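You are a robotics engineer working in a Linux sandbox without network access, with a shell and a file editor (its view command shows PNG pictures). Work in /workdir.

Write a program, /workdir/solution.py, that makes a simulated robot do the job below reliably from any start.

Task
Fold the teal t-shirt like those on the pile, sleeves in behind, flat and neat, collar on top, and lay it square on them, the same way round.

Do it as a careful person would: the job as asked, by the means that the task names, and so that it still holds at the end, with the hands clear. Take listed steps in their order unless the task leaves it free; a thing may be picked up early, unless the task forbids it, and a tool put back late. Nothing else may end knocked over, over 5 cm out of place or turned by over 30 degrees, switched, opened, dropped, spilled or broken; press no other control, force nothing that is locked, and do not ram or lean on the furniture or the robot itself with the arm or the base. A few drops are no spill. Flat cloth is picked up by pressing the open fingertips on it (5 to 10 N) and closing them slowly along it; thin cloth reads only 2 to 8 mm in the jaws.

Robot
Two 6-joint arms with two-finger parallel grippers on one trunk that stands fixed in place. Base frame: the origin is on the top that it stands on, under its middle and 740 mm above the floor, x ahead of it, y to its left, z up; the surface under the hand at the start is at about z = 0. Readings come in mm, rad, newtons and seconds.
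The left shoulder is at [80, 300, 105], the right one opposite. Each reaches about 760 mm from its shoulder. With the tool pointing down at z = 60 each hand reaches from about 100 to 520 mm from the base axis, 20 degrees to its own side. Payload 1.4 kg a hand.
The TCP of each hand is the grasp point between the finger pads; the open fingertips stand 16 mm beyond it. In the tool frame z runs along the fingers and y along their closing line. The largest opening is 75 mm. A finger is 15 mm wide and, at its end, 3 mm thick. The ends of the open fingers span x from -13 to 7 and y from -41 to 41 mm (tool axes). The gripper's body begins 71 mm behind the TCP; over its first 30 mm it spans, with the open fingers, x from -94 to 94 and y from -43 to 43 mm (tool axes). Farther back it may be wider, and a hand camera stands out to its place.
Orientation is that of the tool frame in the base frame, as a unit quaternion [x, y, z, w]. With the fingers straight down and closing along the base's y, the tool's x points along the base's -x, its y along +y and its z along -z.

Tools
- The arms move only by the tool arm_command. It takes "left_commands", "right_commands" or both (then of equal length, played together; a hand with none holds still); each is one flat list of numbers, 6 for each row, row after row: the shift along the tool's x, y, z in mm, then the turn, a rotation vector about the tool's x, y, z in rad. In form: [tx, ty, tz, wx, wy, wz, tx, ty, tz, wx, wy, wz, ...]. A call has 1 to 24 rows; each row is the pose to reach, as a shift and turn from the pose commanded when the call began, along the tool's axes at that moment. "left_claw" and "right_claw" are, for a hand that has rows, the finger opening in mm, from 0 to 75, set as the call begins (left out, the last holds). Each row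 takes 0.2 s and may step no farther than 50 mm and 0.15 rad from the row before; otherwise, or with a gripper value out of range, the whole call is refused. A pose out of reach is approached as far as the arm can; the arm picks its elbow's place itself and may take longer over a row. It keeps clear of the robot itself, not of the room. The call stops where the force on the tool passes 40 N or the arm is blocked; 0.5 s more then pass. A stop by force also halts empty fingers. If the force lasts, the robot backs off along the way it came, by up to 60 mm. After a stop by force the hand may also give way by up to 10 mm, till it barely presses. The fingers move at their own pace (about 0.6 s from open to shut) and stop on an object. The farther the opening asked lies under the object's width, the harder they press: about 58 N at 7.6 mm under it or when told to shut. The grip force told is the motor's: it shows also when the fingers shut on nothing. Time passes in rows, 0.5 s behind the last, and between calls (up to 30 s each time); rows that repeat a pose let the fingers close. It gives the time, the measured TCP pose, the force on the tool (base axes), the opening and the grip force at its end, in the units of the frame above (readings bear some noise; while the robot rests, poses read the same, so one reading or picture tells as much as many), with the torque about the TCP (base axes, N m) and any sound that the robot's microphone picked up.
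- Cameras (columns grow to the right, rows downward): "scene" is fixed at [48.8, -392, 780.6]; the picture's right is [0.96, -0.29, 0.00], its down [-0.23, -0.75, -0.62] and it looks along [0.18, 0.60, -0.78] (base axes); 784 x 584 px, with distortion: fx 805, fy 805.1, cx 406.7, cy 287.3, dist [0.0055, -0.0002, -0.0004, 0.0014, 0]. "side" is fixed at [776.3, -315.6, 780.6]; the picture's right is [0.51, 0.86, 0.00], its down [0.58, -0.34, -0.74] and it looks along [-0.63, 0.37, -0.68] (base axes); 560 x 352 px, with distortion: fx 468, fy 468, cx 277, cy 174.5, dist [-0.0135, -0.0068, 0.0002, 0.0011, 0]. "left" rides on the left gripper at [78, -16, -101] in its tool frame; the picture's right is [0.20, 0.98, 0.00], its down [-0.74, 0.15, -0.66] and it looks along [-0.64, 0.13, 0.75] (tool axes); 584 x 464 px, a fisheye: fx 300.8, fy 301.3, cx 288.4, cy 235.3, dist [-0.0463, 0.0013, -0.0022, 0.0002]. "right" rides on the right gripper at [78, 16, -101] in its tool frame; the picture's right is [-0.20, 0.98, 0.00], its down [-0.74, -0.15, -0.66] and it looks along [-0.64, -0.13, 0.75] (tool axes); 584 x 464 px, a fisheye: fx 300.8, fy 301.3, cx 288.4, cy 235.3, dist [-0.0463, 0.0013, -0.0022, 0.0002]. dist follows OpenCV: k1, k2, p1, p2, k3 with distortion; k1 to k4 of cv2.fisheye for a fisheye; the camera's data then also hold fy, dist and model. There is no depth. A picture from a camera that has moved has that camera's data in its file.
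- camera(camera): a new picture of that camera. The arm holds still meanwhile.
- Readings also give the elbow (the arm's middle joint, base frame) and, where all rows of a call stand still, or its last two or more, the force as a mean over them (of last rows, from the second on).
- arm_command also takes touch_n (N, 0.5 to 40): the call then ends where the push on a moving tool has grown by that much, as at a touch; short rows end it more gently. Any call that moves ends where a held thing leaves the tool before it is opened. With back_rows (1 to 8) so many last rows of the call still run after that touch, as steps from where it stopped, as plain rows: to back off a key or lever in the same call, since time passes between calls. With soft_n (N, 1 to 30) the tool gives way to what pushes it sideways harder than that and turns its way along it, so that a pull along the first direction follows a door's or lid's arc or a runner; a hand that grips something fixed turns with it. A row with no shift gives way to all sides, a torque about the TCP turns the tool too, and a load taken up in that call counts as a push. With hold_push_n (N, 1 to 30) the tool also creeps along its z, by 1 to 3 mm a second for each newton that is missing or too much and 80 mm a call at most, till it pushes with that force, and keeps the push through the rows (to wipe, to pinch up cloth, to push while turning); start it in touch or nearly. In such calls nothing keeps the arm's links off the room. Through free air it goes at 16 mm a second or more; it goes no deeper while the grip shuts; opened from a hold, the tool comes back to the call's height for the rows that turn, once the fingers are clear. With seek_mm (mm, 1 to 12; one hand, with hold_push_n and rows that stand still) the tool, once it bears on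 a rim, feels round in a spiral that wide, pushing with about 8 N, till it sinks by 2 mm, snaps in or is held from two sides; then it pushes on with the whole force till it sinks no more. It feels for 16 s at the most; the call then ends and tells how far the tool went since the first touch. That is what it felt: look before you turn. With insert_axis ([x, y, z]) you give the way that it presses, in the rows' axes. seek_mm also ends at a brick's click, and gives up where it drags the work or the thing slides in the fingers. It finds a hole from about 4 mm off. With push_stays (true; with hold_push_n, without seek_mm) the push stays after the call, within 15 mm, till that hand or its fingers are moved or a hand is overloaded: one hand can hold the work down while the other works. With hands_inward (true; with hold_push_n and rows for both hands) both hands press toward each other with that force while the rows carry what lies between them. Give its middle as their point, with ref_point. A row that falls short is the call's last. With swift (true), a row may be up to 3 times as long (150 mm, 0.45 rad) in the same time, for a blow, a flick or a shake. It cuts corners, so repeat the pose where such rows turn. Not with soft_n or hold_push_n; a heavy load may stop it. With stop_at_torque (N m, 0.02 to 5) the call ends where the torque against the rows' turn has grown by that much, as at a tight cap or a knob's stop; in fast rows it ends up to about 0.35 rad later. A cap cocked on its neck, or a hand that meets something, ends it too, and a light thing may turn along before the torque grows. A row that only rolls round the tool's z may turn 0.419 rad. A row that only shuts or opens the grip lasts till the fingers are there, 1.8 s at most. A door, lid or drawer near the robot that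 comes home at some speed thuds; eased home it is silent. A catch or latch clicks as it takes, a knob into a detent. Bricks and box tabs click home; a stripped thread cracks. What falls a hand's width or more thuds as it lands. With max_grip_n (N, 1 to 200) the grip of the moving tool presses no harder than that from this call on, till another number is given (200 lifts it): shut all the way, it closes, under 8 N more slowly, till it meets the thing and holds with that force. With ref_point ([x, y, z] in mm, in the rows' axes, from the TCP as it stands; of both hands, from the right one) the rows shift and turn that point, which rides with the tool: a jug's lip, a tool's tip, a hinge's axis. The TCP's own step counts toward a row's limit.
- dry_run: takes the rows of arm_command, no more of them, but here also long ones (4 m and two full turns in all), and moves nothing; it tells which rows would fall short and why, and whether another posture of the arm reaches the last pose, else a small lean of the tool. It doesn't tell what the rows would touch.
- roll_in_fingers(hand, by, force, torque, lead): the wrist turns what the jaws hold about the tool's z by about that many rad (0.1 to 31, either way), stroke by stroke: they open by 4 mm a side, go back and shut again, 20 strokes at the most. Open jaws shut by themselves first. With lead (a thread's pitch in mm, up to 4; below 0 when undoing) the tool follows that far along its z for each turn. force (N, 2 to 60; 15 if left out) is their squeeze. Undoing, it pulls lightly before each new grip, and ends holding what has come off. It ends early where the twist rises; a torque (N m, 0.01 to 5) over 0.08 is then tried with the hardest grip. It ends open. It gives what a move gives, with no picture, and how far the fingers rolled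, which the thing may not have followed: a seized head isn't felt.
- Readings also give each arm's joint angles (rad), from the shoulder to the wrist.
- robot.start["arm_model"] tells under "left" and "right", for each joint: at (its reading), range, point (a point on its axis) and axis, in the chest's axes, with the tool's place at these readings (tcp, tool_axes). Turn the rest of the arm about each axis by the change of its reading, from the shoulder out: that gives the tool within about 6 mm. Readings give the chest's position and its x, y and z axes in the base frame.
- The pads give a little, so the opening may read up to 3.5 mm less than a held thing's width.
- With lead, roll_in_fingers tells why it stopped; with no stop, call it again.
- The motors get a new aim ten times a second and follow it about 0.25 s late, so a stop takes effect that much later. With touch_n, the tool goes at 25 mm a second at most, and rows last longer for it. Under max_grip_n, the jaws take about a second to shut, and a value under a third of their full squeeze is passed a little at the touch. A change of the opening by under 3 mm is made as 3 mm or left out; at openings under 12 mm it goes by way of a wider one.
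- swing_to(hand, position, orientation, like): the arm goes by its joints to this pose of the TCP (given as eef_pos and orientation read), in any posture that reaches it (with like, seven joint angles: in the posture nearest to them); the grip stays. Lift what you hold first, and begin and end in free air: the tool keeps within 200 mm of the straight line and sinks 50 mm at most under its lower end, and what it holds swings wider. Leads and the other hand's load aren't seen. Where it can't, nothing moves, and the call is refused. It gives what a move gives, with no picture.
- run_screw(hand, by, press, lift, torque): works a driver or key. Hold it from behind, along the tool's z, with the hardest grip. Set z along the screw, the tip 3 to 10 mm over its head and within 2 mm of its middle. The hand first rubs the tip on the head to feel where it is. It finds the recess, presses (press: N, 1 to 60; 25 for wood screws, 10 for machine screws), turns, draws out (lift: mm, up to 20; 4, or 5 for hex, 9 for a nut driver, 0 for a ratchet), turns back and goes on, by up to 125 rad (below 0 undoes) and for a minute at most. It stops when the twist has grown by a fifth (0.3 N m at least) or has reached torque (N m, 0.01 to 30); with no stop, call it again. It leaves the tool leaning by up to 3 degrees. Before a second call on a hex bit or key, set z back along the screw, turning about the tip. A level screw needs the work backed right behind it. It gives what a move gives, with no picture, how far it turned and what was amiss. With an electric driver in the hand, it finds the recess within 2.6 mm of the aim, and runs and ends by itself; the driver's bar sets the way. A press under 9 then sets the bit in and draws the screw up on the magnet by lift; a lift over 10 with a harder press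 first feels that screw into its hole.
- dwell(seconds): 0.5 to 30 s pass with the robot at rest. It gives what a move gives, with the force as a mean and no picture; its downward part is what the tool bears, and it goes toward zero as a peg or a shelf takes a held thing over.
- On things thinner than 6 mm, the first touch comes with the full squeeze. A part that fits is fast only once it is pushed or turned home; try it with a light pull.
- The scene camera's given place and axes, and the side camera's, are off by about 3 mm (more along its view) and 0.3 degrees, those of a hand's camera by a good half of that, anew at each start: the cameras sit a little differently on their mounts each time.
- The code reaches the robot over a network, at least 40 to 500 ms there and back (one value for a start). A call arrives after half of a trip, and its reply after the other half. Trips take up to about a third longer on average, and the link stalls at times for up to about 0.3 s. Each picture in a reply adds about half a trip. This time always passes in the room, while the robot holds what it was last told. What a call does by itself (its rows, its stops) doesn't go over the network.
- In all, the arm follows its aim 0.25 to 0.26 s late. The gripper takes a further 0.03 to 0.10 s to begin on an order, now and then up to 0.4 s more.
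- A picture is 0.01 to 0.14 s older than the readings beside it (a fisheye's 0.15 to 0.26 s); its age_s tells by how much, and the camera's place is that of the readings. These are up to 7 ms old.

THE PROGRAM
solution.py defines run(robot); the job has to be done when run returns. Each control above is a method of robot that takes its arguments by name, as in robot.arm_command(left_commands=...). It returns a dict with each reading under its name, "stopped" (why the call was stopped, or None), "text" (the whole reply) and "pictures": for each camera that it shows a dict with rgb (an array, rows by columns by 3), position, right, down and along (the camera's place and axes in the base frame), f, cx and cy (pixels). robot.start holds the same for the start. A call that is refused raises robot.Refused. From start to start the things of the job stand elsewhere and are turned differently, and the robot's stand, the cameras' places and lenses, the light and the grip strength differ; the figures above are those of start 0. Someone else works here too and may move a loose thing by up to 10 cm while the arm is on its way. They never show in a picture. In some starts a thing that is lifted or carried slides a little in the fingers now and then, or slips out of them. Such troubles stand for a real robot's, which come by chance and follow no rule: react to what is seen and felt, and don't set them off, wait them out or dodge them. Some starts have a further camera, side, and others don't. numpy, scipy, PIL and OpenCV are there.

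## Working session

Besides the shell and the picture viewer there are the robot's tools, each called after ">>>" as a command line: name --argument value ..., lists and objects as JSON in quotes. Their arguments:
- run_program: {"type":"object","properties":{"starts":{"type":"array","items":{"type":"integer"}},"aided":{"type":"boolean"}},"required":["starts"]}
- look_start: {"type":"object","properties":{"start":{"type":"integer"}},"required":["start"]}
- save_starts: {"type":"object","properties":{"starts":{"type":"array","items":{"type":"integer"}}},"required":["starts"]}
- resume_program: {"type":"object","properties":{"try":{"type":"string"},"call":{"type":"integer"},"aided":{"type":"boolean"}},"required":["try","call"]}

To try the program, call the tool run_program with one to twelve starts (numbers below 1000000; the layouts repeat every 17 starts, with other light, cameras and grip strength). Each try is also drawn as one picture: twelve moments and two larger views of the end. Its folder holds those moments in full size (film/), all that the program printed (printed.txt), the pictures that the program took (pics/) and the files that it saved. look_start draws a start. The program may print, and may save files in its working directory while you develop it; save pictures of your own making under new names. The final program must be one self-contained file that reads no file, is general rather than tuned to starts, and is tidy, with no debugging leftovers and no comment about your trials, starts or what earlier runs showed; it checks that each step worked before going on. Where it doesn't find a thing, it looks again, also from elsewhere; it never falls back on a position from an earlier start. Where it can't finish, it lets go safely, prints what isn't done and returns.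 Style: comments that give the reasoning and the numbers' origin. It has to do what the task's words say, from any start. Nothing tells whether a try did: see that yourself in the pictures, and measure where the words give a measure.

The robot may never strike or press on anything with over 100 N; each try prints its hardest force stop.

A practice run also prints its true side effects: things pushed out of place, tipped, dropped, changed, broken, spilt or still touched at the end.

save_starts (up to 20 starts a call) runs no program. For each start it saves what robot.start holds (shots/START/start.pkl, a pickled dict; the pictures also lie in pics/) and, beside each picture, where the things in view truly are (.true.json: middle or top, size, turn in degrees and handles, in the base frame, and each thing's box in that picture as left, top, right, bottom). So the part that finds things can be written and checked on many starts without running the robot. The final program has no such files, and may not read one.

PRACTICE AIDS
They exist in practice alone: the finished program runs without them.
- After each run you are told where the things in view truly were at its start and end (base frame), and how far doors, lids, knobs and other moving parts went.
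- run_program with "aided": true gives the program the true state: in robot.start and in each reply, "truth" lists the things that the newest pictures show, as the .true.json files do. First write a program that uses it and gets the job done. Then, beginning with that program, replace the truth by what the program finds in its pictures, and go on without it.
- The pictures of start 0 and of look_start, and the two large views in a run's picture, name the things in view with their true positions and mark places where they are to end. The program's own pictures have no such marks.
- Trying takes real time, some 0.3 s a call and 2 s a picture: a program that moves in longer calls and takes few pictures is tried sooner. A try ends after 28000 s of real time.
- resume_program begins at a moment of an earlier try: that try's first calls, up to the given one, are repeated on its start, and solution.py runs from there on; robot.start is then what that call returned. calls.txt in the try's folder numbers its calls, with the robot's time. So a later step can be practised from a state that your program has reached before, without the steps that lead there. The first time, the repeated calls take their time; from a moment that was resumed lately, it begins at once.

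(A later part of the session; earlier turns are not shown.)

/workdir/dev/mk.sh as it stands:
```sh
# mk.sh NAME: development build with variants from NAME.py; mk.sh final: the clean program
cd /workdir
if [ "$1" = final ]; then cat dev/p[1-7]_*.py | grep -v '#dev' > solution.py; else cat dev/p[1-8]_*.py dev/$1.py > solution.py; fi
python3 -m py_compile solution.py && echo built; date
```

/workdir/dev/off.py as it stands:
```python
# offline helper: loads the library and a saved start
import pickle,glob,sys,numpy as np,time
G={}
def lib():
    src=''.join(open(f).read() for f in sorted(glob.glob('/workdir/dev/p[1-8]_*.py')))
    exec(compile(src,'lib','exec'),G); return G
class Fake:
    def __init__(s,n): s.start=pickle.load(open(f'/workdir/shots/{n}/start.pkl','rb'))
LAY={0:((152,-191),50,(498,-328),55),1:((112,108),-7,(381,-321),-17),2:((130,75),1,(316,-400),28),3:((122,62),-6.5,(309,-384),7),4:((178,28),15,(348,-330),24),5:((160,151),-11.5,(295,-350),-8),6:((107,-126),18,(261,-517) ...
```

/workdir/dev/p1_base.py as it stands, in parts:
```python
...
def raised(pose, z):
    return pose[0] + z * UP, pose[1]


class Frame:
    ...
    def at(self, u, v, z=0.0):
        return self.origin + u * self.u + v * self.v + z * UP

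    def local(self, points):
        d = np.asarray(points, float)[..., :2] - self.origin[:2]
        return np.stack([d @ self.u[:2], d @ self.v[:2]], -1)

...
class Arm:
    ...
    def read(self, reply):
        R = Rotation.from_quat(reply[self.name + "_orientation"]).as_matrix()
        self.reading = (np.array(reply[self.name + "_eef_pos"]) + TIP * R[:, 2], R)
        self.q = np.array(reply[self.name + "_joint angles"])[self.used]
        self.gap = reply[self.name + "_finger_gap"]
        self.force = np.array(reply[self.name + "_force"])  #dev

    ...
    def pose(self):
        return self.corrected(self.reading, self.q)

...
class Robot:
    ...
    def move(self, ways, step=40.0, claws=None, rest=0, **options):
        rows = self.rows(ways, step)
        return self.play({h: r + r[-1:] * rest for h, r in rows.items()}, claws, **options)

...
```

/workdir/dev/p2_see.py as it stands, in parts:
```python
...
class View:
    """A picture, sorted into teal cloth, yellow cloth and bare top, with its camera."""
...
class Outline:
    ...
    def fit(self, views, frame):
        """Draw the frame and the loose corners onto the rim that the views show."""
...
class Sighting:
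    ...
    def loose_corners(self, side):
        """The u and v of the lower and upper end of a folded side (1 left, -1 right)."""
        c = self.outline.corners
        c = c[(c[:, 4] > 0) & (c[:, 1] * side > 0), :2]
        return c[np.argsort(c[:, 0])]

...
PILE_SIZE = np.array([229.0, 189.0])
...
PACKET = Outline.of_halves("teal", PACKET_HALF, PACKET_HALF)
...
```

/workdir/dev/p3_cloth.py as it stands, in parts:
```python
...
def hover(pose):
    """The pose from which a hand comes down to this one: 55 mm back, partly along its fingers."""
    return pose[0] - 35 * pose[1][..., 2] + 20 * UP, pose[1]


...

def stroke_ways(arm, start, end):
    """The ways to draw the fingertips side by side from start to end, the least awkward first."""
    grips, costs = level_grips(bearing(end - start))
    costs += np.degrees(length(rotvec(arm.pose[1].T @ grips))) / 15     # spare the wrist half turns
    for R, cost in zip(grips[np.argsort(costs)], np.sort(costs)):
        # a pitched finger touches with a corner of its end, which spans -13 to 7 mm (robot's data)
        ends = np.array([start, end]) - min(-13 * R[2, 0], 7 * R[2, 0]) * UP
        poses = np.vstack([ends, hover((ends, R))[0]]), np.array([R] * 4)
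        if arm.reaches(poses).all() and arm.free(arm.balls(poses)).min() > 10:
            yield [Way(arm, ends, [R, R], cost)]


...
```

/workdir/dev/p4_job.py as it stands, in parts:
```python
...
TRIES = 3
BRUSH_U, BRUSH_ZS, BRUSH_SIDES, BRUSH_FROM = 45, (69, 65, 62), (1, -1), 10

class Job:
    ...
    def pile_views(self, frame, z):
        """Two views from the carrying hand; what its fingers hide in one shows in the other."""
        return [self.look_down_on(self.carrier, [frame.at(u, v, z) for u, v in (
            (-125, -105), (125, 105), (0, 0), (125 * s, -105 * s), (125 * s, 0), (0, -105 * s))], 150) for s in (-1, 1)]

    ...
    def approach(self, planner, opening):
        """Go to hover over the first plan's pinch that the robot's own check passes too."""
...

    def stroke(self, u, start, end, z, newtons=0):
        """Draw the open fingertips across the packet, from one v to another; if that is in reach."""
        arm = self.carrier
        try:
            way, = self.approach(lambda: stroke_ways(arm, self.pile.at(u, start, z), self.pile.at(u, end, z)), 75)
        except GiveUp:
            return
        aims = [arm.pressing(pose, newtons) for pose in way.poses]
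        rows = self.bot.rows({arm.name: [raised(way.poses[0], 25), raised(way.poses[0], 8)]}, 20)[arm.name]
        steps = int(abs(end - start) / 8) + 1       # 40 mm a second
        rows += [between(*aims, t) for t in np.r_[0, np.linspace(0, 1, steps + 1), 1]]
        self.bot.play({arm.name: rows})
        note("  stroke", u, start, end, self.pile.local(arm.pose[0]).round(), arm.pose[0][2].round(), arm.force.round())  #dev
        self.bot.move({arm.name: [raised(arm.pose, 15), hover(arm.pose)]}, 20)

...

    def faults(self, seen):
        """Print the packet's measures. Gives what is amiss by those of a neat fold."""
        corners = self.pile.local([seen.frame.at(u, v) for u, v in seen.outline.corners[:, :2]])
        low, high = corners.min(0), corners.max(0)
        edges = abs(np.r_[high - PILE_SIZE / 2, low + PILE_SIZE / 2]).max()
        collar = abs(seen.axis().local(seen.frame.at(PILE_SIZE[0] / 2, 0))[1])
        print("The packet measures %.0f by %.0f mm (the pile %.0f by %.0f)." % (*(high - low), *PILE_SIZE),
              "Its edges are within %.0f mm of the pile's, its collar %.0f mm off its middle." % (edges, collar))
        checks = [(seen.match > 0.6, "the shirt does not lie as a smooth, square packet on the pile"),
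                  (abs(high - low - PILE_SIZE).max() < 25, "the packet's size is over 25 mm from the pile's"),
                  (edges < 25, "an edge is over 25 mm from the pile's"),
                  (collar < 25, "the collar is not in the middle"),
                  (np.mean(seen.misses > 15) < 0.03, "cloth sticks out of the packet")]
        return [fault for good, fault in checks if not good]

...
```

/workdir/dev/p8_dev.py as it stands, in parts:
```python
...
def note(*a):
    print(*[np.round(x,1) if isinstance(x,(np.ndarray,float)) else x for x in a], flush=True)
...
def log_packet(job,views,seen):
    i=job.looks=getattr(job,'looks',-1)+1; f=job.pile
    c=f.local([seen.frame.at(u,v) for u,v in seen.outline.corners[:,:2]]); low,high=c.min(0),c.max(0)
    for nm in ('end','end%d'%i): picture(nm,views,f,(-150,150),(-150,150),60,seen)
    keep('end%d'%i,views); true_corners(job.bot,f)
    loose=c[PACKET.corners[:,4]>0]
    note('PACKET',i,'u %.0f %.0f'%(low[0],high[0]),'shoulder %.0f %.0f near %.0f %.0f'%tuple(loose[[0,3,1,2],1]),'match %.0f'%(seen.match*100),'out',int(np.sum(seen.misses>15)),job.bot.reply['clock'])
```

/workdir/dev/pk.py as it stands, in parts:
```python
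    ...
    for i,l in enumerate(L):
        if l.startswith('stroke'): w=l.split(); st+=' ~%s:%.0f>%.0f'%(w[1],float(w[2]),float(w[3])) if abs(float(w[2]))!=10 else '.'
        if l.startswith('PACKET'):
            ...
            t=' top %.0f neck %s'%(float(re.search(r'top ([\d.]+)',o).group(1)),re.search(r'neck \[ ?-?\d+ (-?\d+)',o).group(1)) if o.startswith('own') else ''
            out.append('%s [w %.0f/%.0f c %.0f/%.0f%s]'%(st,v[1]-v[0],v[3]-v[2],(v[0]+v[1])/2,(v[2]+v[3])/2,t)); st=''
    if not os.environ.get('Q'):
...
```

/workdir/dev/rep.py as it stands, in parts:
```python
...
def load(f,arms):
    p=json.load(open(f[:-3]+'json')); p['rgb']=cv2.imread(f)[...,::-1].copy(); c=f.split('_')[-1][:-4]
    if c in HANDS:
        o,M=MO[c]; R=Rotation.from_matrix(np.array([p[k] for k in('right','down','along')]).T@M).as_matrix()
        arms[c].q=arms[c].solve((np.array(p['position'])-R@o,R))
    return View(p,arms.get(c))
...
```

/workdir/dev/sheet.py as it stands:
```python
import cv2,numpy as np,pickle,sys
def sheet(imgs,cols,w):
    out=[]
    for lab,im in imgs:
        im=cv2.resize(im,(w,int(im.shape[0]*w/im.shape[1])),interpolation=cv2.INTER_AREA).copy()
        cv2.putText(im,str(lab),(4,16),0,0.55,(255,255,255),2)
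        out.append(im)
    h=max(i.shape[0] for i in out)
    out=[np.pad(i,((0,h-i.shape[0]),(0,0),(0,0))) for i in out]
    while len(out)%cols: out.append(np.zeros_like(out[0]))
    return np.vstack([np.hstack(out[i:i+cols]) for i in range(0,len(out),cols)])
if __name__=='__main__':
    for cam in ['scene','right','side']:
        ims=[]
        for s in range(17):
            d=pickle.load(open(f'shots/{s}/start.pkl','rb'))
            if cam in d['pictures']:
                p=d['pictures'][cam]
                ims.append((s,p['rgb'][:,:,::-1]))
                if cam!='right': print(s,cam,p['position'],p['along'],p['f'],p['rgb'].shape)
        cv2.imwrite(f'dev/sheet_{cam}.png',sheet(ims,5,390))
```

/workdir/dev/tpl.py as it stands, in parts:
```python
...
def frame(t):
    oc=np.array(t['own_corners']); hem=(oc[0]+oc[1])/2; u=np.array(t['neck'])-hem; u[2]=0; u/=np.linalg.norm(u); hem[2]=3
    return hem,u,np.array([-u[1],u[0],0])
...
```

View /workdir/dev/v.png

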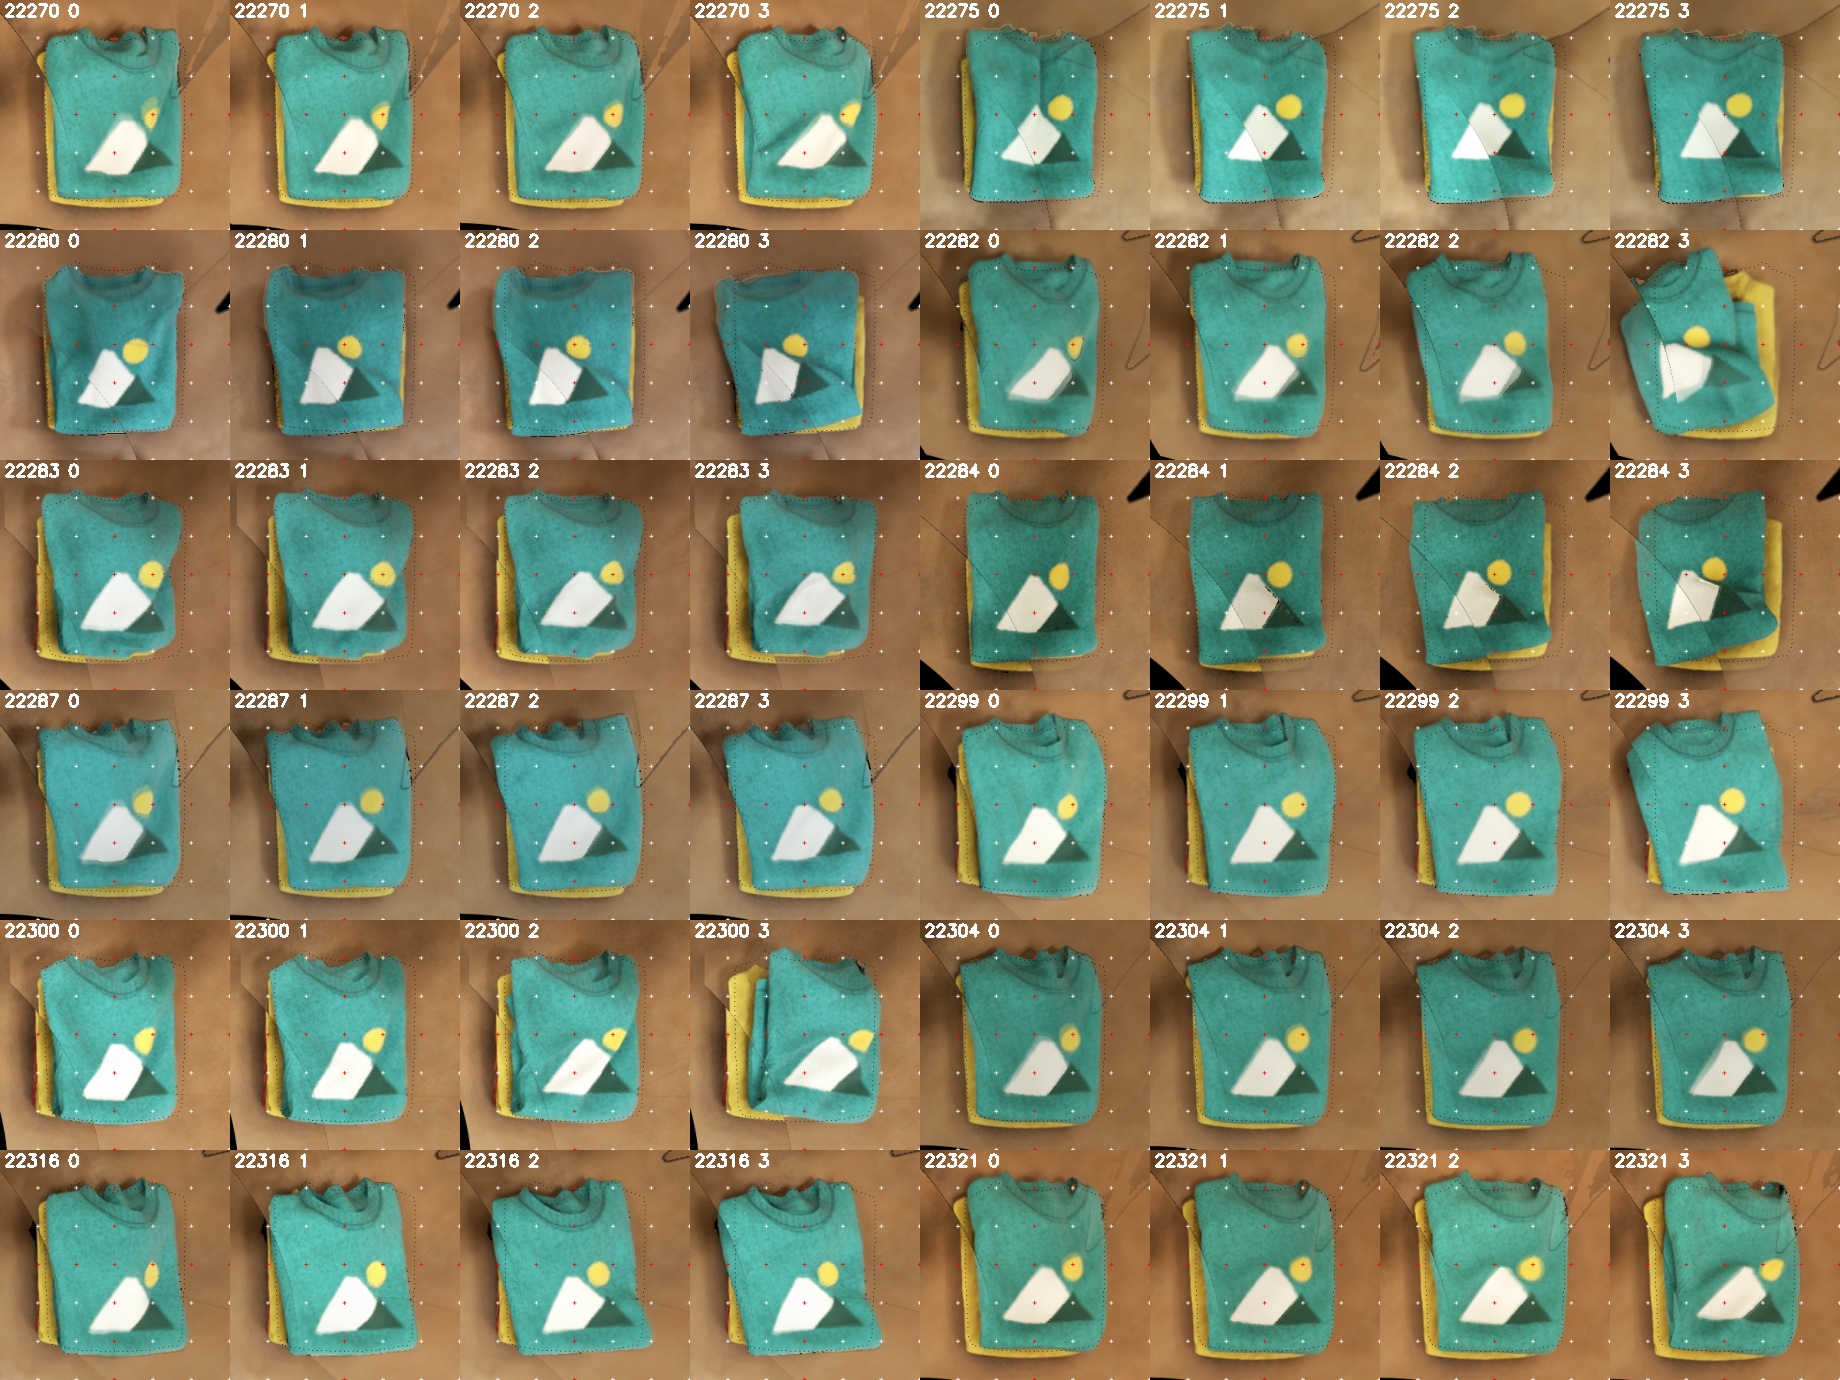

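```bash
cd /workdir/dev; cat t39.py; cat > t42.py <<'E'
# raw crops of the packet views before/after the first pass
from off import *
import os
globals().update(lib())
from sheet import sheet
I=[]
for d in sorted(glob.glob('/workdir/runs/%s_start*'%sys.argv[1])):
    n=d.split('start')[-1]
    if os.environ.get('S') and n not in os.environ['S'].split(','): continue
    for k in sys.argv[2].split(','):
        if not os.path.exists(d+'/end%s.pkl'%k): continue
        V=pickle.load(open(d+'/end%s.pkl'%k,'rb'))
        for p,c in V[:int(os.environ.get('NV',1))]:
            v=View(p); m=cv2.morphologyEx(v.teal.astype('u1'),cv2.MORPH_OPEN,np.ones((5,5),'u1'))
            ys,xs=np.nonzero(m); cx,cy=int((xs.min()+xs.max())/2),int((ys.min()+ys.max())/2); h=int(max(np.ptp(xs),np.ptp(ys))/2)+20
            im=cv2.copyMakeBorder(p['rgb'][...,::-1].copy(),300,300,300,300,0)[cy+300-h:cy+300+h,cx+300-h:cx+300+h]
            I.append(('%s %s'%(n,k),cv2.resize(im,(400,400),interpolation=cv2.INTER_CUBIC)))
cv2.imwrite('v.png',sheet(I,int(os.environ.get('COLS',6)),int(os.environ.get('W',310))))
E
python3 t42.py 054 0,1; grep -h "grip flip" ../runs/054_*/log.txt
```

```text
# oblique crops of the packet from the last two hand views
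import pickle,glob,sys,cv2,numpy as np,os
from sheet import sheet
items=[]
for d in sorted(glob.glob('/workdir/runs/%s_start*'%sys.argv[1])):
    n=d.split('start')[-1]
    if os.environ.get('S') and n not in os.environ['S'].split(','): continue
    for f in sorted(glob.glob(d+'/pics/*right.png'))[-2:]:
        im=cv2.imread(f); b,g,r=cv2.split(im.astype(float)); m=((g-r)/(r+g+b+30)>0.08)&(r+g+b>120)
        m=cv2.morphologyEx(m.astype('u1'),cv2.MORPH_OPEN,np.ones((5,5)))
        if not m.any(): continue
        ys,xs=np.nonzero(m); cx,cy=(xs.min()+xs.max())//2,(ys.min()+ys.max())//2; h=max(np.ptp(xs),np.ptp(ys))//2+20
        im=cv2.copyMakeBorder(im,300,300,300,300,0)[cy+300-h:cy+300+h,cx+300-h:cx+300+h]
        items.append((n,cv2.resize(im,(400,400),interpolation=cv2.INTER_CUBIC)))
cv2.imwrite('v.png',sheet(items,int(sys.argv[2]),int(sys.argv[3])))
   grip flip -1 pitch 6 0 10 30 60 50 30 40 40
   grip flip 1 pitch 0 10 40 60 30 30 20 10 0
   grip flip 1 pitch 0 10 30 50 30 30 20 20 10
   grip flip -1 pitch 6 0 10 30 50 40 20 40 40
   grip flip -1 pitch 12 10 20 40 70 60 30 40 40
   grip flip 1 pitch 6 0 30 60 30 30 20 30 10
   grip flip -1 pitch 6 0 10 30 60 50 30 40 40
   grip flip -1 pitch 6 0 20 30 50 40 20 40 40
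   grip flip -1 pitch 12 10 20 40 70 60 30 40 40
   grip flip -1 pitch 6 0 10 30 60 50 30 40 40
   grip flip -1 pitch 6 0 20 30 50 40 20 40 40
   grip flip -1 pitch 6 0 10 30 60 60 30 40 40
```

View /workdir/dev/v.png

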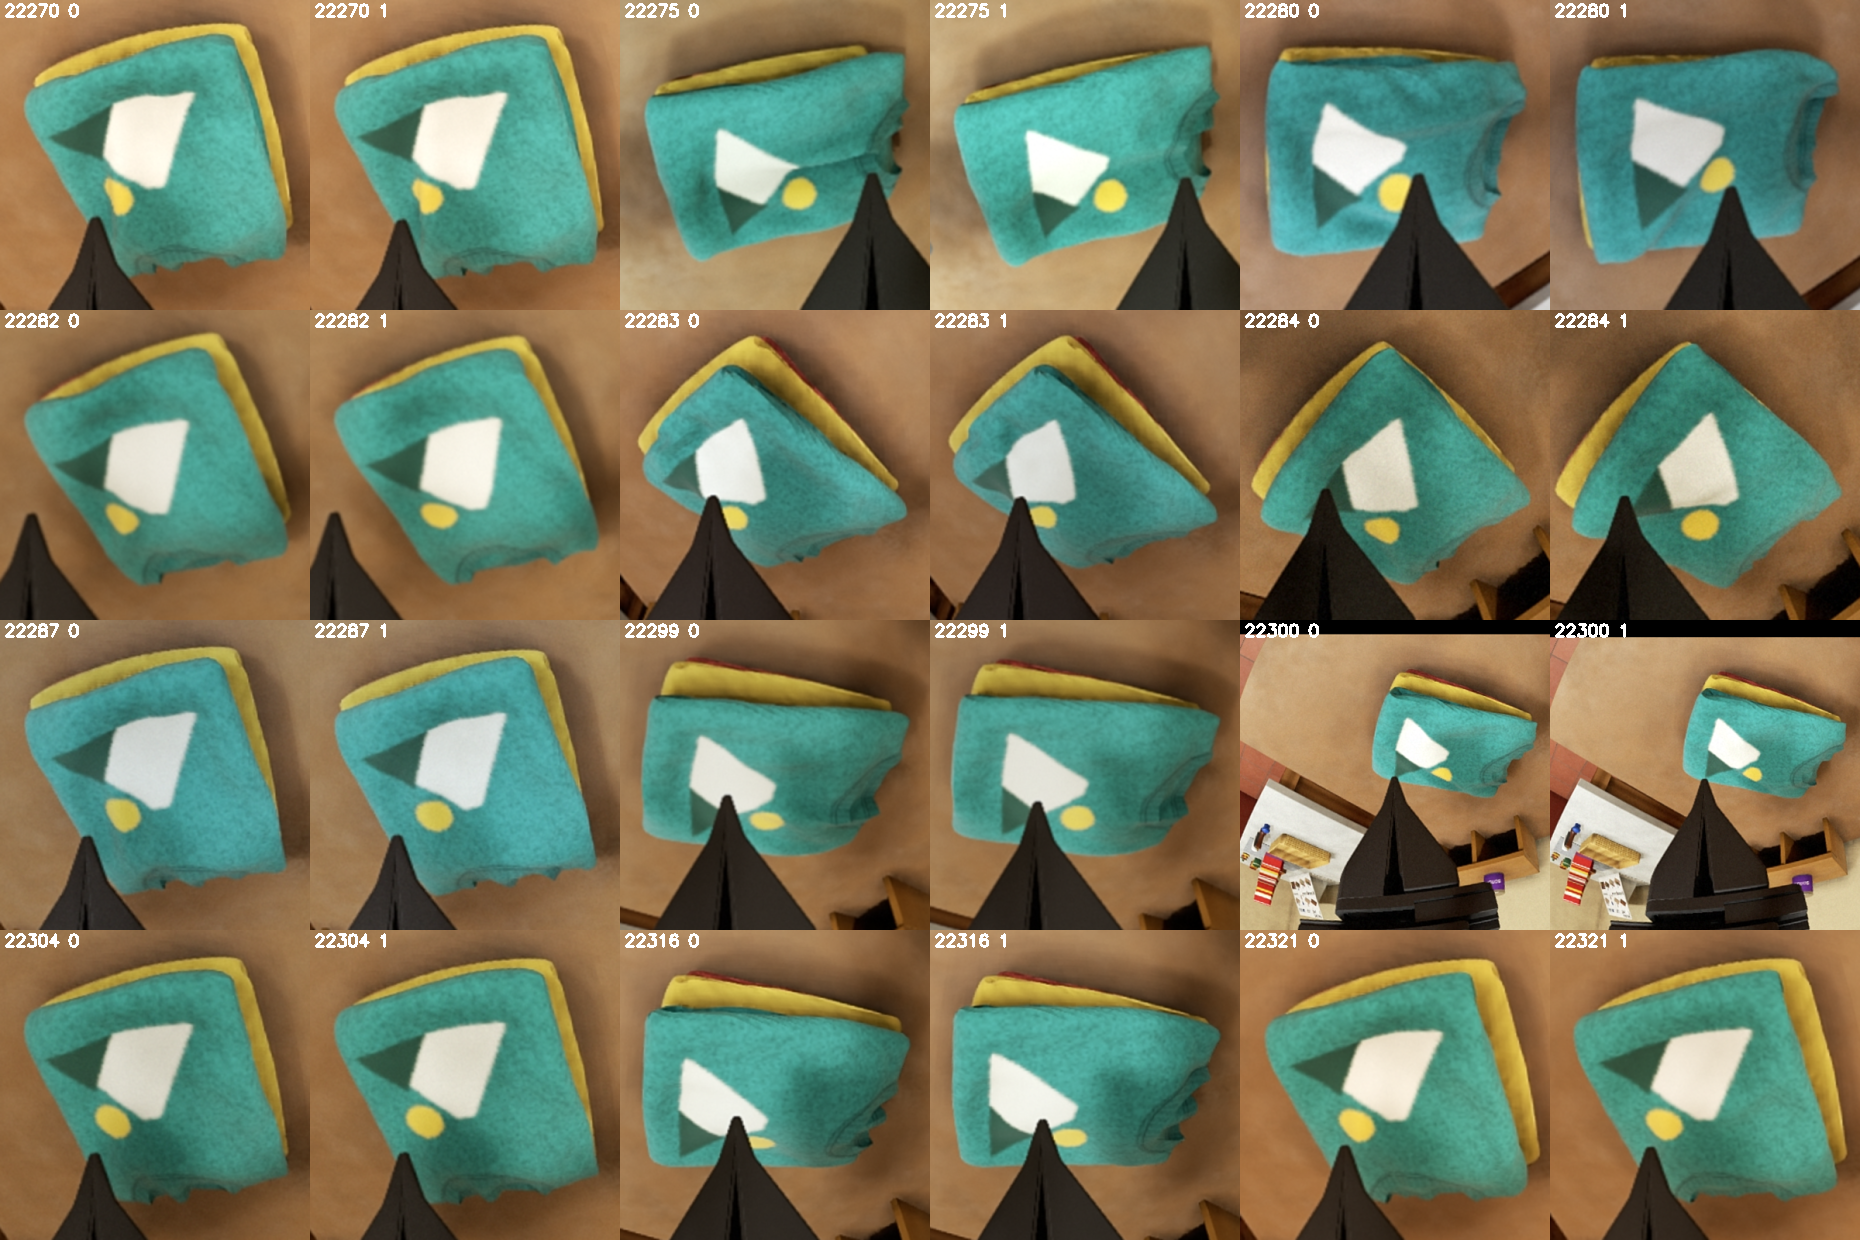

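```bash
cd /workdir/dev; cat ../runs/054_start22280/log.txt | tail -32 | cut -c1-260; ls ../runs/054_start22280/ ../runs/054_start22280/pics | head -70; cat ../runs/054_start22280/pics/*true.json 2>/dev/null | tail -30
```

```text
   hov [[13, -10], [18, 12], [367, 24], [367, -59]] z [7, 1, 14, 8] neck [430   9] top 33.0 pile [  85. -408.] None [238.  -0.]
   shut [('right', [-5.0, -4.0, 2.0], 7.0, 9.3)]
  over [ 1.9 -0.6] -0.1 100.0 801
   down [('right', [5.0, -4.0, -1.0], 6.6)] 110.6
   own [[64, 6], [70, -2], [55, 32], [59, -60]] z [49, 51, 66, 60] neck [108  -2] top 86.0 pile [ 3. -4.] None [-5. -0.]
PACKET 0 u -119 107 shoulder -88 91 near -76 76 match 86 out 0 120.8
  plans 1.0 4
 plan True [('right', 3, [330.0, -407.0, 69.0], -117, 0)]
  stroke 45 10 85 [47. 83.] 69.0 [-1.  0.  0.]
  plans 1.0 4
 plan True [('right', 0, [321.0, -425.0, 69.0], -117, 0)]
  stroke 45 -10 -85 [ 46. -85.] 70.0 [-1.  1. -0.]
   own [[65, 8], [71, -2], [55, 33], [60, -58]] z [49, 50, 66, 60] neck [108  18] top 81.0 pile [ 3. -4.] None [-5.  4.]
PACKET 1 u -122 110 shoulder -78 107 near -74 76 match 81 out 0 139.8
  plans 1.0 4
 plan True [('right', 3, [330.0, -407.0, 65.0], -117, 0)]
  stroke 45 10 85 [44. 85.] 65.0 [-1. -1. -0.]
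  plans 1.0 4
 plan True [('right', 0, [321.0, -425.0, 65.0], -117, 0)]
  stroke 45 -10 -85 [ 45. -83.] 66.0 [-0.  2. -1.]
   own [[65, 8], [71, -2], [55, 34], [60, -58]] z [49, 50, 66, 60] neck [108  21] top 80.0 pile [ 3. -4.] None [-5.  4.]
PACKET 2 u -123 109 shoulder -76 109 near -73 77 match 79 out 0 159.0
  plans 1.0 4
 plan True [('right', 3, [330.0, -407.0, 62.0], -117, 0)]
  stroke 45 10 85 [43. 83.] 61.0 [-0. -1. -0.]
  plans 1.0 4
 plan True [('right', 0, [321.0, -425.0, 62.0], -117, 0)]
  stroke 45 -10 -85 [ 46. -84.] 62.0 [-2.  4. -0.]
   own [[66, 8], [71, 0], [56, 38], [60, -51]] z [49, 50, 64, 62] neck [110  41] top 88.0 pile [ 3. -4.] None [-5. 10.]
PACKET 3 u -123 109 shoulder -70 117 near -68 77 match 80 out 0 178.3
The packet measures 232 by 187 mm (the pile 229 by 189). Its edges are within 25 mm of the pile's, its collar 16 mm off its middle.
The shirt lies folded on the pile.
../runs/054_start22280/:
a0.pkl
a0.png
a1.pkl
a1.png
calls.txt
end.png
end0.pkl
end0.png
end1.pkl
end1.png
end2.pkl
end2.png
end3.pkl
end3.png
film
film.png
first.pkl
hover0.pkl
hover1.pkl
hover2.pkl
log.txt
over.pkl
pics
printed.txt
solution.py

../runs/054_start22280/pics:
000_left.json
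000_left.png
000_right.json
000_right.png
000_scene.json
000_scene.png
000_side.json
000_side.png
002_left.json
002_left.png
003_right.json
003_right.png
005_left.json
005_left.png
006_right.json
006_right.png
009_left.json
009_left.png
010_right.json
010_right.png
013_right.json
013_right.png
015_right.json
015_right.png
019_left.json
019_left.png
020_right.json
020_right.png
021_scene.json
021_scene.png
032_left.json
032_left.png
034_right.json
034_right.png
038_left.json
038_left.png
039_right.json
039_right.png
040_scene.json
040_scene.png
051_left.json
051_left.png
```

```bash
cd /workdir/dev; python3 - <<'E'
s=open('p4_job.py').read()
a=s.index("    def stroke(self"); b=s.index("    def faults(self, seen):")
s=s[:a]+'''    def brush(self, start, end):
        """Draw the open fingertips lightly from one point to another, if that is in reach."""
        try:
            way, = self.approach(lambda: brush_ways(self.carrier, start, end), 75)
        except GiveUp:
            return
        first, last = way.poses
        self.bot.move({way.name: [raised(first, 25), first]}, 12)
        self.bot.move({way.name: [last]}, 8)        # 40 mm a second: slow enough for the cloth to slip
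        note("  stroke 45", self.pile.local(start)[1].round(), self.pile.local(end)[1].round(), start[2], self.pile.local(way.arm.pose[0]).round(), way.arm.pose[0][2].round())  #dev
        self.bot.move({way.name: [raised(last, 15), hover(last)]}, 20)

    def packet(self):
        """Look at the folded shirt on the pile."""
        views = self.pile_views(self.pile, 52)
        seen = PACKET.fit(views, self.pile)
        log_packet(self, views, seen)  #dev
        return seen

    def smooth(self):
        """Hanging from one pinch can leave a ridge along the packet's upper half, which then falls
        short of the pile's sides. Brush it out towards them. Gives the last sighting."""
        strokes = {side: list(STROKES) for side in (1, -1)}
        while True:
            seen = self.packet()
            edges = {side: self.pile.local(seen.frame.at(*seen.loose_corners(side)[1]))[1] for side in strokes}
            short = {side: PILE_SIZE[1] / 2 - side * edges[side] for side in strokes}
            due = [side for side in strokes if strokes[side] and short[side] > strokes[side][0][0]]
            if not due or seen.match < 0.6:
                return seen
            side = max(due, key=short.get)
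            middle, z = np.mean(list(edges.values())), strokes[side].pop(0)[1]
            self.brush(*(self.pile.at(45, middle + side * v, z) for v in (8, 80)))

'''+s[b:]
s=s.replace("BRUSH_U, BRUSH_ZS, BRUSH_SIDES, BRUSH_FROM = 45, (69, 65, 62), (1, -1), 10","""# Strokes towards each side of the packet: by how much it must fall short of the pile's side for
# one, and the fingertips' height. Its top lies 70 to 80 mm high; under 65 mm they drag it along.
STROKES = [(-3, 70), (13, 67)]""")
open('p4_job.py','w').write(s)
s=open('p3_cloth.py').read().replace('def stroke_ways','def brush_ways'); open('p3_cloth.py','w').write(s)
s=open('pk.py').read().replace("st+=' ~%s:%.0f>%.0f'%(w[1],float(w[2]),float(w[3])) if abs(float(w[2]))!=10 else '.'","st+=' %s%.0f'%('L' if float(w[3])>float(w[2]) else 'R',float(w[4]))")
s=s.replace("'%s [w %.0f/%.0f c %.0f/%.0f%s]'%(st,v[1]-v[0],v[3]-v[2],(v[0]+v[1])/2,(v[2]+v[3])/2,t)","'%s [%.0f %.0f | %.0f %.0f%s]'%(st,v[1],v[0],v[3],v[2],t)")
open('pk.py','w').write(s)
E
sh mk.sh e33; python3 -c "
print([(17*k+l) for k,l in [(1320,0),(1321,0),(1320,12),(1321,12),(1320,13),(1320,10),(1320,14),(1320,5),(1320,8),(1320,4),(1320,15),(1320,7)]])"
```

```text
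built
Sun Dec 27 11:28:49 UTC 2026
[22440, 22457, 22452, 22469, 22453, 22450, 22454, 22445, 22448, 22444, 22455, 22447]
```

>>> run_program --starts '[22440,22457,22452,22469,22453,22450,22454,22445,22448,22444,22455,22447]' --aided true

```text
start 22440: the program ran to its end; ended at 169 s after 84 calls; force stops 0; side effects: none; picture: runs/055_start22440/film.png
truly, at the start (base frame, mm): teal t-shirt middle [302.0, -14.0, 2.0], its own corners (two of the hem, then the upper outer ends) [[25.0, -83.0, 2.0], [279.0, -299.0, 2.0], [568.0, -90.0, 3.0], [183.0, 236.0, 3.0]], the middle of its top edge [433.0, 140.0, 2.0], 100% lying open; folded yellow t-shirt middle [498.0, -328.0, 31.0], turned -35.0 degrees; folded red t-shirt middle [507.0, -318.0, 10.0], turned -37.0 degrees; starch tin middle [177.0, 559.0, 159.0], turned -45.0 degrees
truly, at the end (base frame, mm): teal t-shirt middle [501.0, -337.0, 57.0], its own corners (two of the hem, then the upper outer ends) [[539.0, -277.0, 48.0], [536.0, -266.0, 57.0], [544.0, -297.0, 67.0], [573.0, -309.0, 60.0]], the middle of its top edge [570.0, -247.0, 43.0], 26% lying open; starch tin middle [177.0, 559.0, 159.0], turned -45.0 degrees; folded yellow t-shirt middle [498.0, -328.0, 31.0], turned -35.0 degrees; folded red t-shirt middle [507.0, -318.0, 10.0], turned -37.0 degrees; soap tin middle [85.0, 651.0, 139.0], turned -45.0 degrees

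start 22457: the program ran to its end; ended at 159 s after 93 calls; force stops 0; side effects: none; picture: runs/055_start22457/film.png
truly, at the start (base frame, mm): teal t-shirt middle [302.0, -14.0, 2.0], its own corners (two of the hem, then the upper outer ends) [[25.0, -83.0, 2.0], [279.0, -299.0, 2.0], [568.0, -90.0, 3.0], [183.0, 236.0, 3.0]], the middle of its top edge [433.0, 140.0, 2.0], 100% lying open; folded yellow t-shirt middle [498.0, -328.0, 31.0], turned -35.0 degrees; folded red t-shirt middle [507.0, -318.0, 10.0], turned -37.0 degrees; starch tin middle [177.0, 559.0, 159.0], turned -45.0 degrees
truly, at the end (base frame, mm): teal t-shirt middle [506.0, -337.0, 57.0], its own corners (two of the hem, then the upper outer ends) [[532.0, -300.0, 48.0], [534.0, -284.0, 53.0], [495.0, -254.0, 45.0], [568.0, -294.0, 57.0]], the middle of its top edge [596.0, -250.0, 48.0], 28% lying open; starch tin middle [177.0, 559.0, 159.0], turned -45.0 degrees; folded yellow t-shirt middle [498.0, -328.0, 31.0], turned -35.0 degrees; folded red t-shirt middle [507.0, -318.0, 10.0], turned -37.0 degrees; soap tin middle [85.0, 651.0, 139.0], turned -45.0 degrees

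start 22452: the program ran to its end; ended at 149 s after 92 calls; force stops 0; side effects: none; picture: runs/055_start22452/film.png
truly, at the start (base frame, mm): teal t-shirt middle [280.0, -7.0, 2.0], its own corners (two of the hem, then the upper outer ends) [[13.0, -108.0, 2.0], [290.0, -292.0, 2.0], [553.0, -51.0, 3.0], [133.0, 228.0, 3.0]], the middle of its top edge [392.0, 162.0, 2.0], 100% lying open; folded yellow t-shirt middle [421.0, -280.0, 31.0], turned -24.0 degrees; folded red t-shirt middle [431.0, -273.0, 10.0], turned -27.0 degrees; starch tin middle [177.0, 559.0, 159.0], turned -45.0 degrees
truly, at the end (base frame, mm): teal t-shirt middle [420.0, -291.0, 56.0], its own corners (two of the hem, then the upper outer ends) [[434.0, -237.0, 49.0], [439.0, -229.0, 45.0], [389.0, -202.0, 56.0], [501.0, -249.0, 58.0]], the middle of its top edge [478.0, -182.0, 44.0], 27% lying open; folded yellow t-shirt middle [421.0, -280.0, 31.0], turned -24.0 degrees; starch tin middle [177.0, 559.0, 159.0], turned -45.0 degrees; folded red t-shirt middle [431.0, -273.0, 10.0], turned -27.0 degrees

start 22469: the program ran to its end; ended at 136 s after 83 calls; force stops 0; side effects: none; picture: runs/055_start22469/film.png
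truly, at the start (base frame, mm): teal t-shirt middle [280.0, -7.0, 2.0], its own corners (two of the hem, then the upper outer ends) [[13.0, -108.0, 2.0], [290.0, -292.0, 2.0], [553.0, -51.0, 3.0], [133.0, 228.0, 3.0]], the middle of its top edge [392.0, 162.0, 2.0], 100% lying open; folded yellow t-shirt middle [421.0, -280.0, 31.0], turned -24.0 degrees; folded red t-shirt middle [431.0, -273.0, 10.0], turned -27.0 degrees; starch tin middle [177.0, 559.0, 159.0], turned -45.0 degrees
truly, at the end (base frame, mm): teal t-shirt middle [420.0, -290.0, 56.0], its own corners (two of the hem, then the upper outer ends) [[429.0, -233.0, 50.0], [438.0, -228.0, 49.0], [394.0, -206.0, 56.0], [493.0, -249.0, 63.0]], the middle of its top edge [483.0, -184.0, 43.0], 27% lying open; folded yellow t-shirt middle [421.0, -280.0, 31.0], turned -24.0 degrees; folded red t-shirt middle [431.0, -273.0, 10.0], turned -27.0 degrees; starch tin middle [177.0, 559.0, 159.0], turned -45.0 degrees; soap tin middle [85.0, 651.0, 139.0], turned -45.0 degrees

start 22453: the program ran to its end; ended at 110 s after 74 calls; force stops 0; side effects: none; picture: runs/055_start22453/film.png
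truly, at the start (base frame, mm): teal t-shirt middle [337.0, 104.0, 2.0], its own corners (two of the hem, then the upper outer ends) [[53.0, 81.0, 2.0], [269.0, -172.0, 2.0], [588.0, -14.0, 3.0], [261.0, 370.0, 3.0]], the middle of its top edge [491.0, 236.0, 2.0], 100% lying open; folded yellow t-shirt middle [475.0, -335.0, 31.0], turned -13.0 degrees; folded red t-shirt middle [487.0, -330.0, 10.0], turned -16.0 degrees
truly, at the end (base frame, mm): teal t-shirt middle [476.0, -340.0, 58.0], its own corners (two of the hem, then the upper outer ends) [[482.0, -297.0, 46.0], [489.0, -278.0, 46.0], [470.0, -273.0, 43.0], [533.0, -276.0, 55.0]], the middle of its top edge [509.0, -224.0, 41.0], 27% lying open; folded yellow t-shirt middle [475.0, -335.0, 31.0], turned -13.0 degrees; folded red t-shirt middle [487.0, -330.0, 10.0], turned -16.0 degrees

start 22450: the program ran to its end; ended at 151 s after 86 calls; force stops 0; side effects: none; picture: runs/055_start22450/film.png
truly, at the start (base frame, mm): teal t-shirt middle [335.0, 29.0, 2.0], its own corners (two of the hem, then the upper outer ends) [[75.0, 146.0, 2.0], [141.0, -180.0, 2.0], [498.0, -195.0, 3.0], [397.0, 299.0, 3.0]], the middle of its top edge [534.0, 70.0, 2.0], 100% lying open; folded yellow t-shirt middle [287.0, -400.0, 31.0], turned -118.0 degrees; folded red t-shirt middle [291.0, -407.0, 10.0], turned -120.0 degrees; starch tin middle [620.0, 470.0, 159.0], turned -90.0 degrees; button tin middle [620.0, -510.0, 146.0], turned -90.0 degrees; soap tin middle [620.0, 600.0, 139.0], turned -90.0 degrees
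truly, at the end (base frame, mm): teal t-shirt middle [280.0, -389.0, 58.0], its own corners (two of the hem, then the upper outer ends) [[341.0, -420.0, 46.0], [347.0, -424.0, 53.0], [352.0, -367.0, 48.0], [307.0, -468.0, 61.0]], the middle of its top edge [381.0, -447.0, 43.0], 26% lying open; folded yellow t-shirt middle [287.0, -400.0, 31.0], turned -118.0 degrees; folded red t-shirt middle [291.0, -407.0, 10.0], turned -120.0 degrees; starch tin middle [620.0, 470.0, 159.0], turned -90.0 degrees; button tin middle [620.0, -510.0, 146.0], turned -90.0 degrees; soap tin middle [620.0, 600.0, 139.0], turned -90.0 degrees

start 22454: the program ran to its end; ended at 155 s after 84 calls; force stops 0; side effects: none; picture: runs/055_start22454/film.png
truly, at the start (base frame, mm): teal t-shirt middle [392.0, 85.0, 2.0], its own corners (two of the hem, then the upper outer ends) [[231.0, 321.0, 2.0], [117.0, 8.0, 2.0], [413.0, -191.0, 3.0], [586.0, 283.0, 3.0]], the middle of its top edge [582.0, 16.0, 2.0], 100% lying open; folded yellow t-shirt middle [318.0, -377.0, 31.0], turned -98.0 degrees; folded red t-shirt middle [326.0, -393.0, 10.0], turned -100.0 degrees; button tin middle [670.0, -460.0, 146.0], turned -90.0 degrees; starch tin middle [670.0, 520.0, 159.0], turned -90.0 degrees; soap tin middle [670.0, 650.0, 139.0], turned -90.0 degrees
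truly, at the end (base frame, mm): teal t-shirt middle [314.0, -375.0, 58.0], its own corners (two of the hem, then the upper outer ends) [[378.0, -374.0, 46.0], [385.0, -375.0, 52.0], [366.0, -350.0, 53.0], [385.0, -422.0, 64.0]], the middle of its top edge [429.0, -393.0, 53.0], 27% lying open; folded yellow t-shirt middle [318.0, -377.0, 31.0], turned -98.0 degrees; folded red t-shirt middle [326.0, -393.0, 10.0], turned -100.0 degrees; button tin middle [670.0, -460.0, 146.0], turned -90.0 degrees

start 22445: the program ran to its end; ended at 146 s after 84 calls; force stops 0; side effects: none; picture: runs/055_start22445/film.png
truly, at the start (base frame, mm): teal t-shirt middle [387.0, 105.0, 2.0], its own corners (two of the hem, then the upper outer ends) [[193.0, 314.0, 2.0], [127.0, -12.0, 2.0], [449.0, -165.0, 3.0], [550.0, 329.0, 3.0]], the middle of its top edge [586.0, 64.0, 2.0], 100% lying open; folded yellow t-shirt middle [295.0, -350.0, 31.0], turned -98.0 degrees; folded red t-shirt middle [304.0, -365.0, 10.0], turned -101.0 degrees; button tin middle [670.0, -460.0, 146.0], turned -90.0 degrees; starch tin middle [670.0, 520.0, 159.0], turned -90.0 degrees; soap tin middle [670.0, 650.0, 139.0], turned -90.0 degrees
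truly, at the end (base frame, mm): teal t-shirt middle [292.0, -351.0, 57.0], its own corners (two of the hem, then the upper outer ends) [[339.0, -374.0, 49.0], [352.0, -348.0, 50.0], [365.0, -299.0, 45.0], [353.0, -398.0, 55.0]], the middle of its top edge [412.0, -368.0, 37.0], 26% lying open; folded yellow t-shirt middle [295.0, -350.0, 31.0], turned -98.0 degrees; folded red t-shirt middle [304.0, -365.0, 10.0], turned -101.0 degrees; button tin middle [670.0, -460.0, 146.0], turned -90.0 degrees; starch tin middle [670.0, 520.0, 159.0], turned -90.0 degrees

start 22448: the program ran to its end; ended at 147 s after 93 calls; force stops 0; side effects: none; picture: runs/055_start22448/film.png
truly, at the start (base frame, mm): teal t-shirt middle [397.0, 91.0, 2.0], its own corners (two of the hem, then the upper outer ends) [[159.0, 248.0, 2.0], [172.0, -84.0, 2.0], [522.0, -156.0, 3.0], [502.0, 348.0, 3.0]], the middle of its top edge [600.0, 99.0, 2.0], 100% lying open; folded yellow t-shirt middle [352.0, -386.0, 31.0], turned -68.0 degrees; folded red t-shirt middle [365.0, -389.0, 10.0], turned -70.0 degrees; button tin middle [670.0, -460.0, 146.0], turned -90.0 degrees; starch tin middle [670.0, 520.0, 159.0], turned -90.0 degrees; soap tin middle [670.0, 650.0, 139.0], turned -90.0 degrees
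truly, at the end (base frame, mm): teal t-shirt middle [332.0, -390.0, 57.0], its own corners (two of the hem, then the upper outer ends) [[384.0, -356.0, 56.0], [396.0, -366.0, 46.0], [383.0, -327.0, 54.0], [408.0, -416.0, 56.0]], the middle of its top edge [437.0, -343.0, 43.0], 26% lying open; folded yellow t-shirt middle [352.0, -386.0, 31.0], turned -68.0 degrees; folded red t-shirt middle [365.0, -389.0, 10.0], turned -70.0 degrees; button tin middle [670.0, -460.0, 146.0], turned -90.0 degrees; starch tin middle [670.0, 520.0, 159.0], turned -90.0 degrees

start 22444: the program ran to its end; ended at 122 s after 75 calls; force stops 0; side effects: none; picture: runs/055_start22444/film.png
truly, at the start (base frame, mm): teal t-shirt middle [402.0, 90.0, 2.0], its own corners (two of the hem, then the upper outer ends) [[134.0, 189.0, 2.0], [223.0, -132.0, 2.0], [579.0, -123.0, 3.0], [445.0, 363.0, 3.0]], the middle of its top edge [597.0, 143.0, 2.0], 100% lying open; folded yellow t-shirt middle [348.0, -330.0, 31.0], turned -66.0 degrees; folded red t-shirt middle [360.0, -333.0, 10.0], turned -69.0 degrees; button tin middle [670.0, -460.0, 146.0], turned -90.0 degrees; starch tin middle [670.0, 520.0, 159.0], turned -90.0 degrees; soap tin middle [670.0, 650.0, 139.0], turned -90.0 degrees
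truly, at the end (base frame, mm): teal t-shirt middle [339.0, -330.0, 59.0], its own corners (two of the hem, then the upper outer ends) [[391.0, -312.0, 47.0], [404.0, -313.0, 45.0], [356.0, -247.0, 55.0], [416.0, -330.0, 51.0]], the middle of its top edge [451.0, -275.0, 42.0], 27% lying open; folded yellow t-shirt middle [348.0, -330.0, 31.0], turned -66.0 degrees; folded red t-shirt middle [360.0, -333.0, 10.0], turned -69.0 degrees; button tin middle [670.0, -460.0, 146.0], turned -90.0 degrees; starch tin middle [670.0, 520.0, 159.0], turned -90.0 degrees

start 22455: the program ran to its end; ended at 162 s after 83 calls; force stops 0; side effects: none; picture: runs/055_start22455/film.png
truly, at the start (base frame, mm): teal t-shirt middle [378.0, 57.0, 2.0], its own corners (two of the hem, then the upper outer ends) [[213.0, 290.0, 2.0], [105.0, -25.0, 2.0], [405.0, -219.0, 3.0], [568.0, 259.0, 3.0]], the middle of its top edge [570.0, -9.0, 2.0], 100% lying open; folded yellow t-shirt middle [271.0, -352.0, 31.0], turned -65.0 degrees; folded red t-shirt middle [283.0, -356.0, 10.0], turned -68.0 degrees; starch tin middle [620.0, 470.0, 159.0], turned -90.0 degrees; button tin middle [620.0, -510.0, 146.0], turned -90.0 degrees; soap tin middle [620.0, 600.0, 139.0], turned -90.0 degrees
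truly, at the end (base frame, mm): teal t-shirt middle [259.0, -352.0, 57.0], its own corners (two of the hem, then the upper outer ends) [[317.0, -317.0, 52.0], [322.0, -310.0, 53.0], [297.0, -290.0, 53.0], [332.0, -356.0, 55.0]], the middle of its top edge [364.0, -308.0, 43.0], 27% lying open; folded yellow t-shirt middle [271.0, -352.0, 31.0], turned -65.0 degrees; folded red t-shirt middle [283.0, -356.0, 10.0], turned -68.0 degrees; starch tin middle [620.0, 470.0, 159.0], turned -90.0 degrees; button tin middle [620.0, -510.0, 146.0], turned -90.0 degrees; soap tin middle [620.0, 600.0, 139.0], turned -90.0 degrees

start 22447: the program ran to its end; ended at 163 s after 84 calls; force stops 0; side effects: none; picture: runs/055_start22447/film.png
truly, at the start (base frame, mm): teal t-shirt middle [353.0, 84.0, 2.0], its own corners (two of the hem, then the upper outer ends) [[89.0, -23.0, 2.0], [364.0, -193.0, 7.0], [628.0, 45.0, 3.0], [202.0, 316.0, 2.0]], the middle of its top edge [462.0, 255.0, 2.0], 100% lying open; folded yellow t-shirt middle [423.0, -302.0, 31.0], turned -16.0 degrees; folded red t-shirt middle [435.0, -297.0, 10.0], turned -18.0 degrees; starch tin middle [177.0, 559.0, 159.0], turned -45.0 degrees
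truly, at the end (base frame, mm): teal t-shirt middle [421.0, -314.0, 56.0], its own corners (two of the hem, then the upper outer ends) [[440.0, -236.0, 46.0], [422.0, -248.0, 52.0], [396.0, -238.0, 62.0], [494.0, -275.0, 52.0]], the middle of its top edge [451.0, -204.0, 47.0], 26% lying open; folded yellow t-shirt middle [423.0, -302.0, 31.0], turned -16.0 degrees; folded red t-shirt middle [435.0, -297.0, 10.0], turned -18.0 degrees; starch tin middle [177.0, 559.0, 159.0], turned -45.0 degrees; soap tin middle [85.0, 651.0, 139.0], turned -45.0 degrees
```

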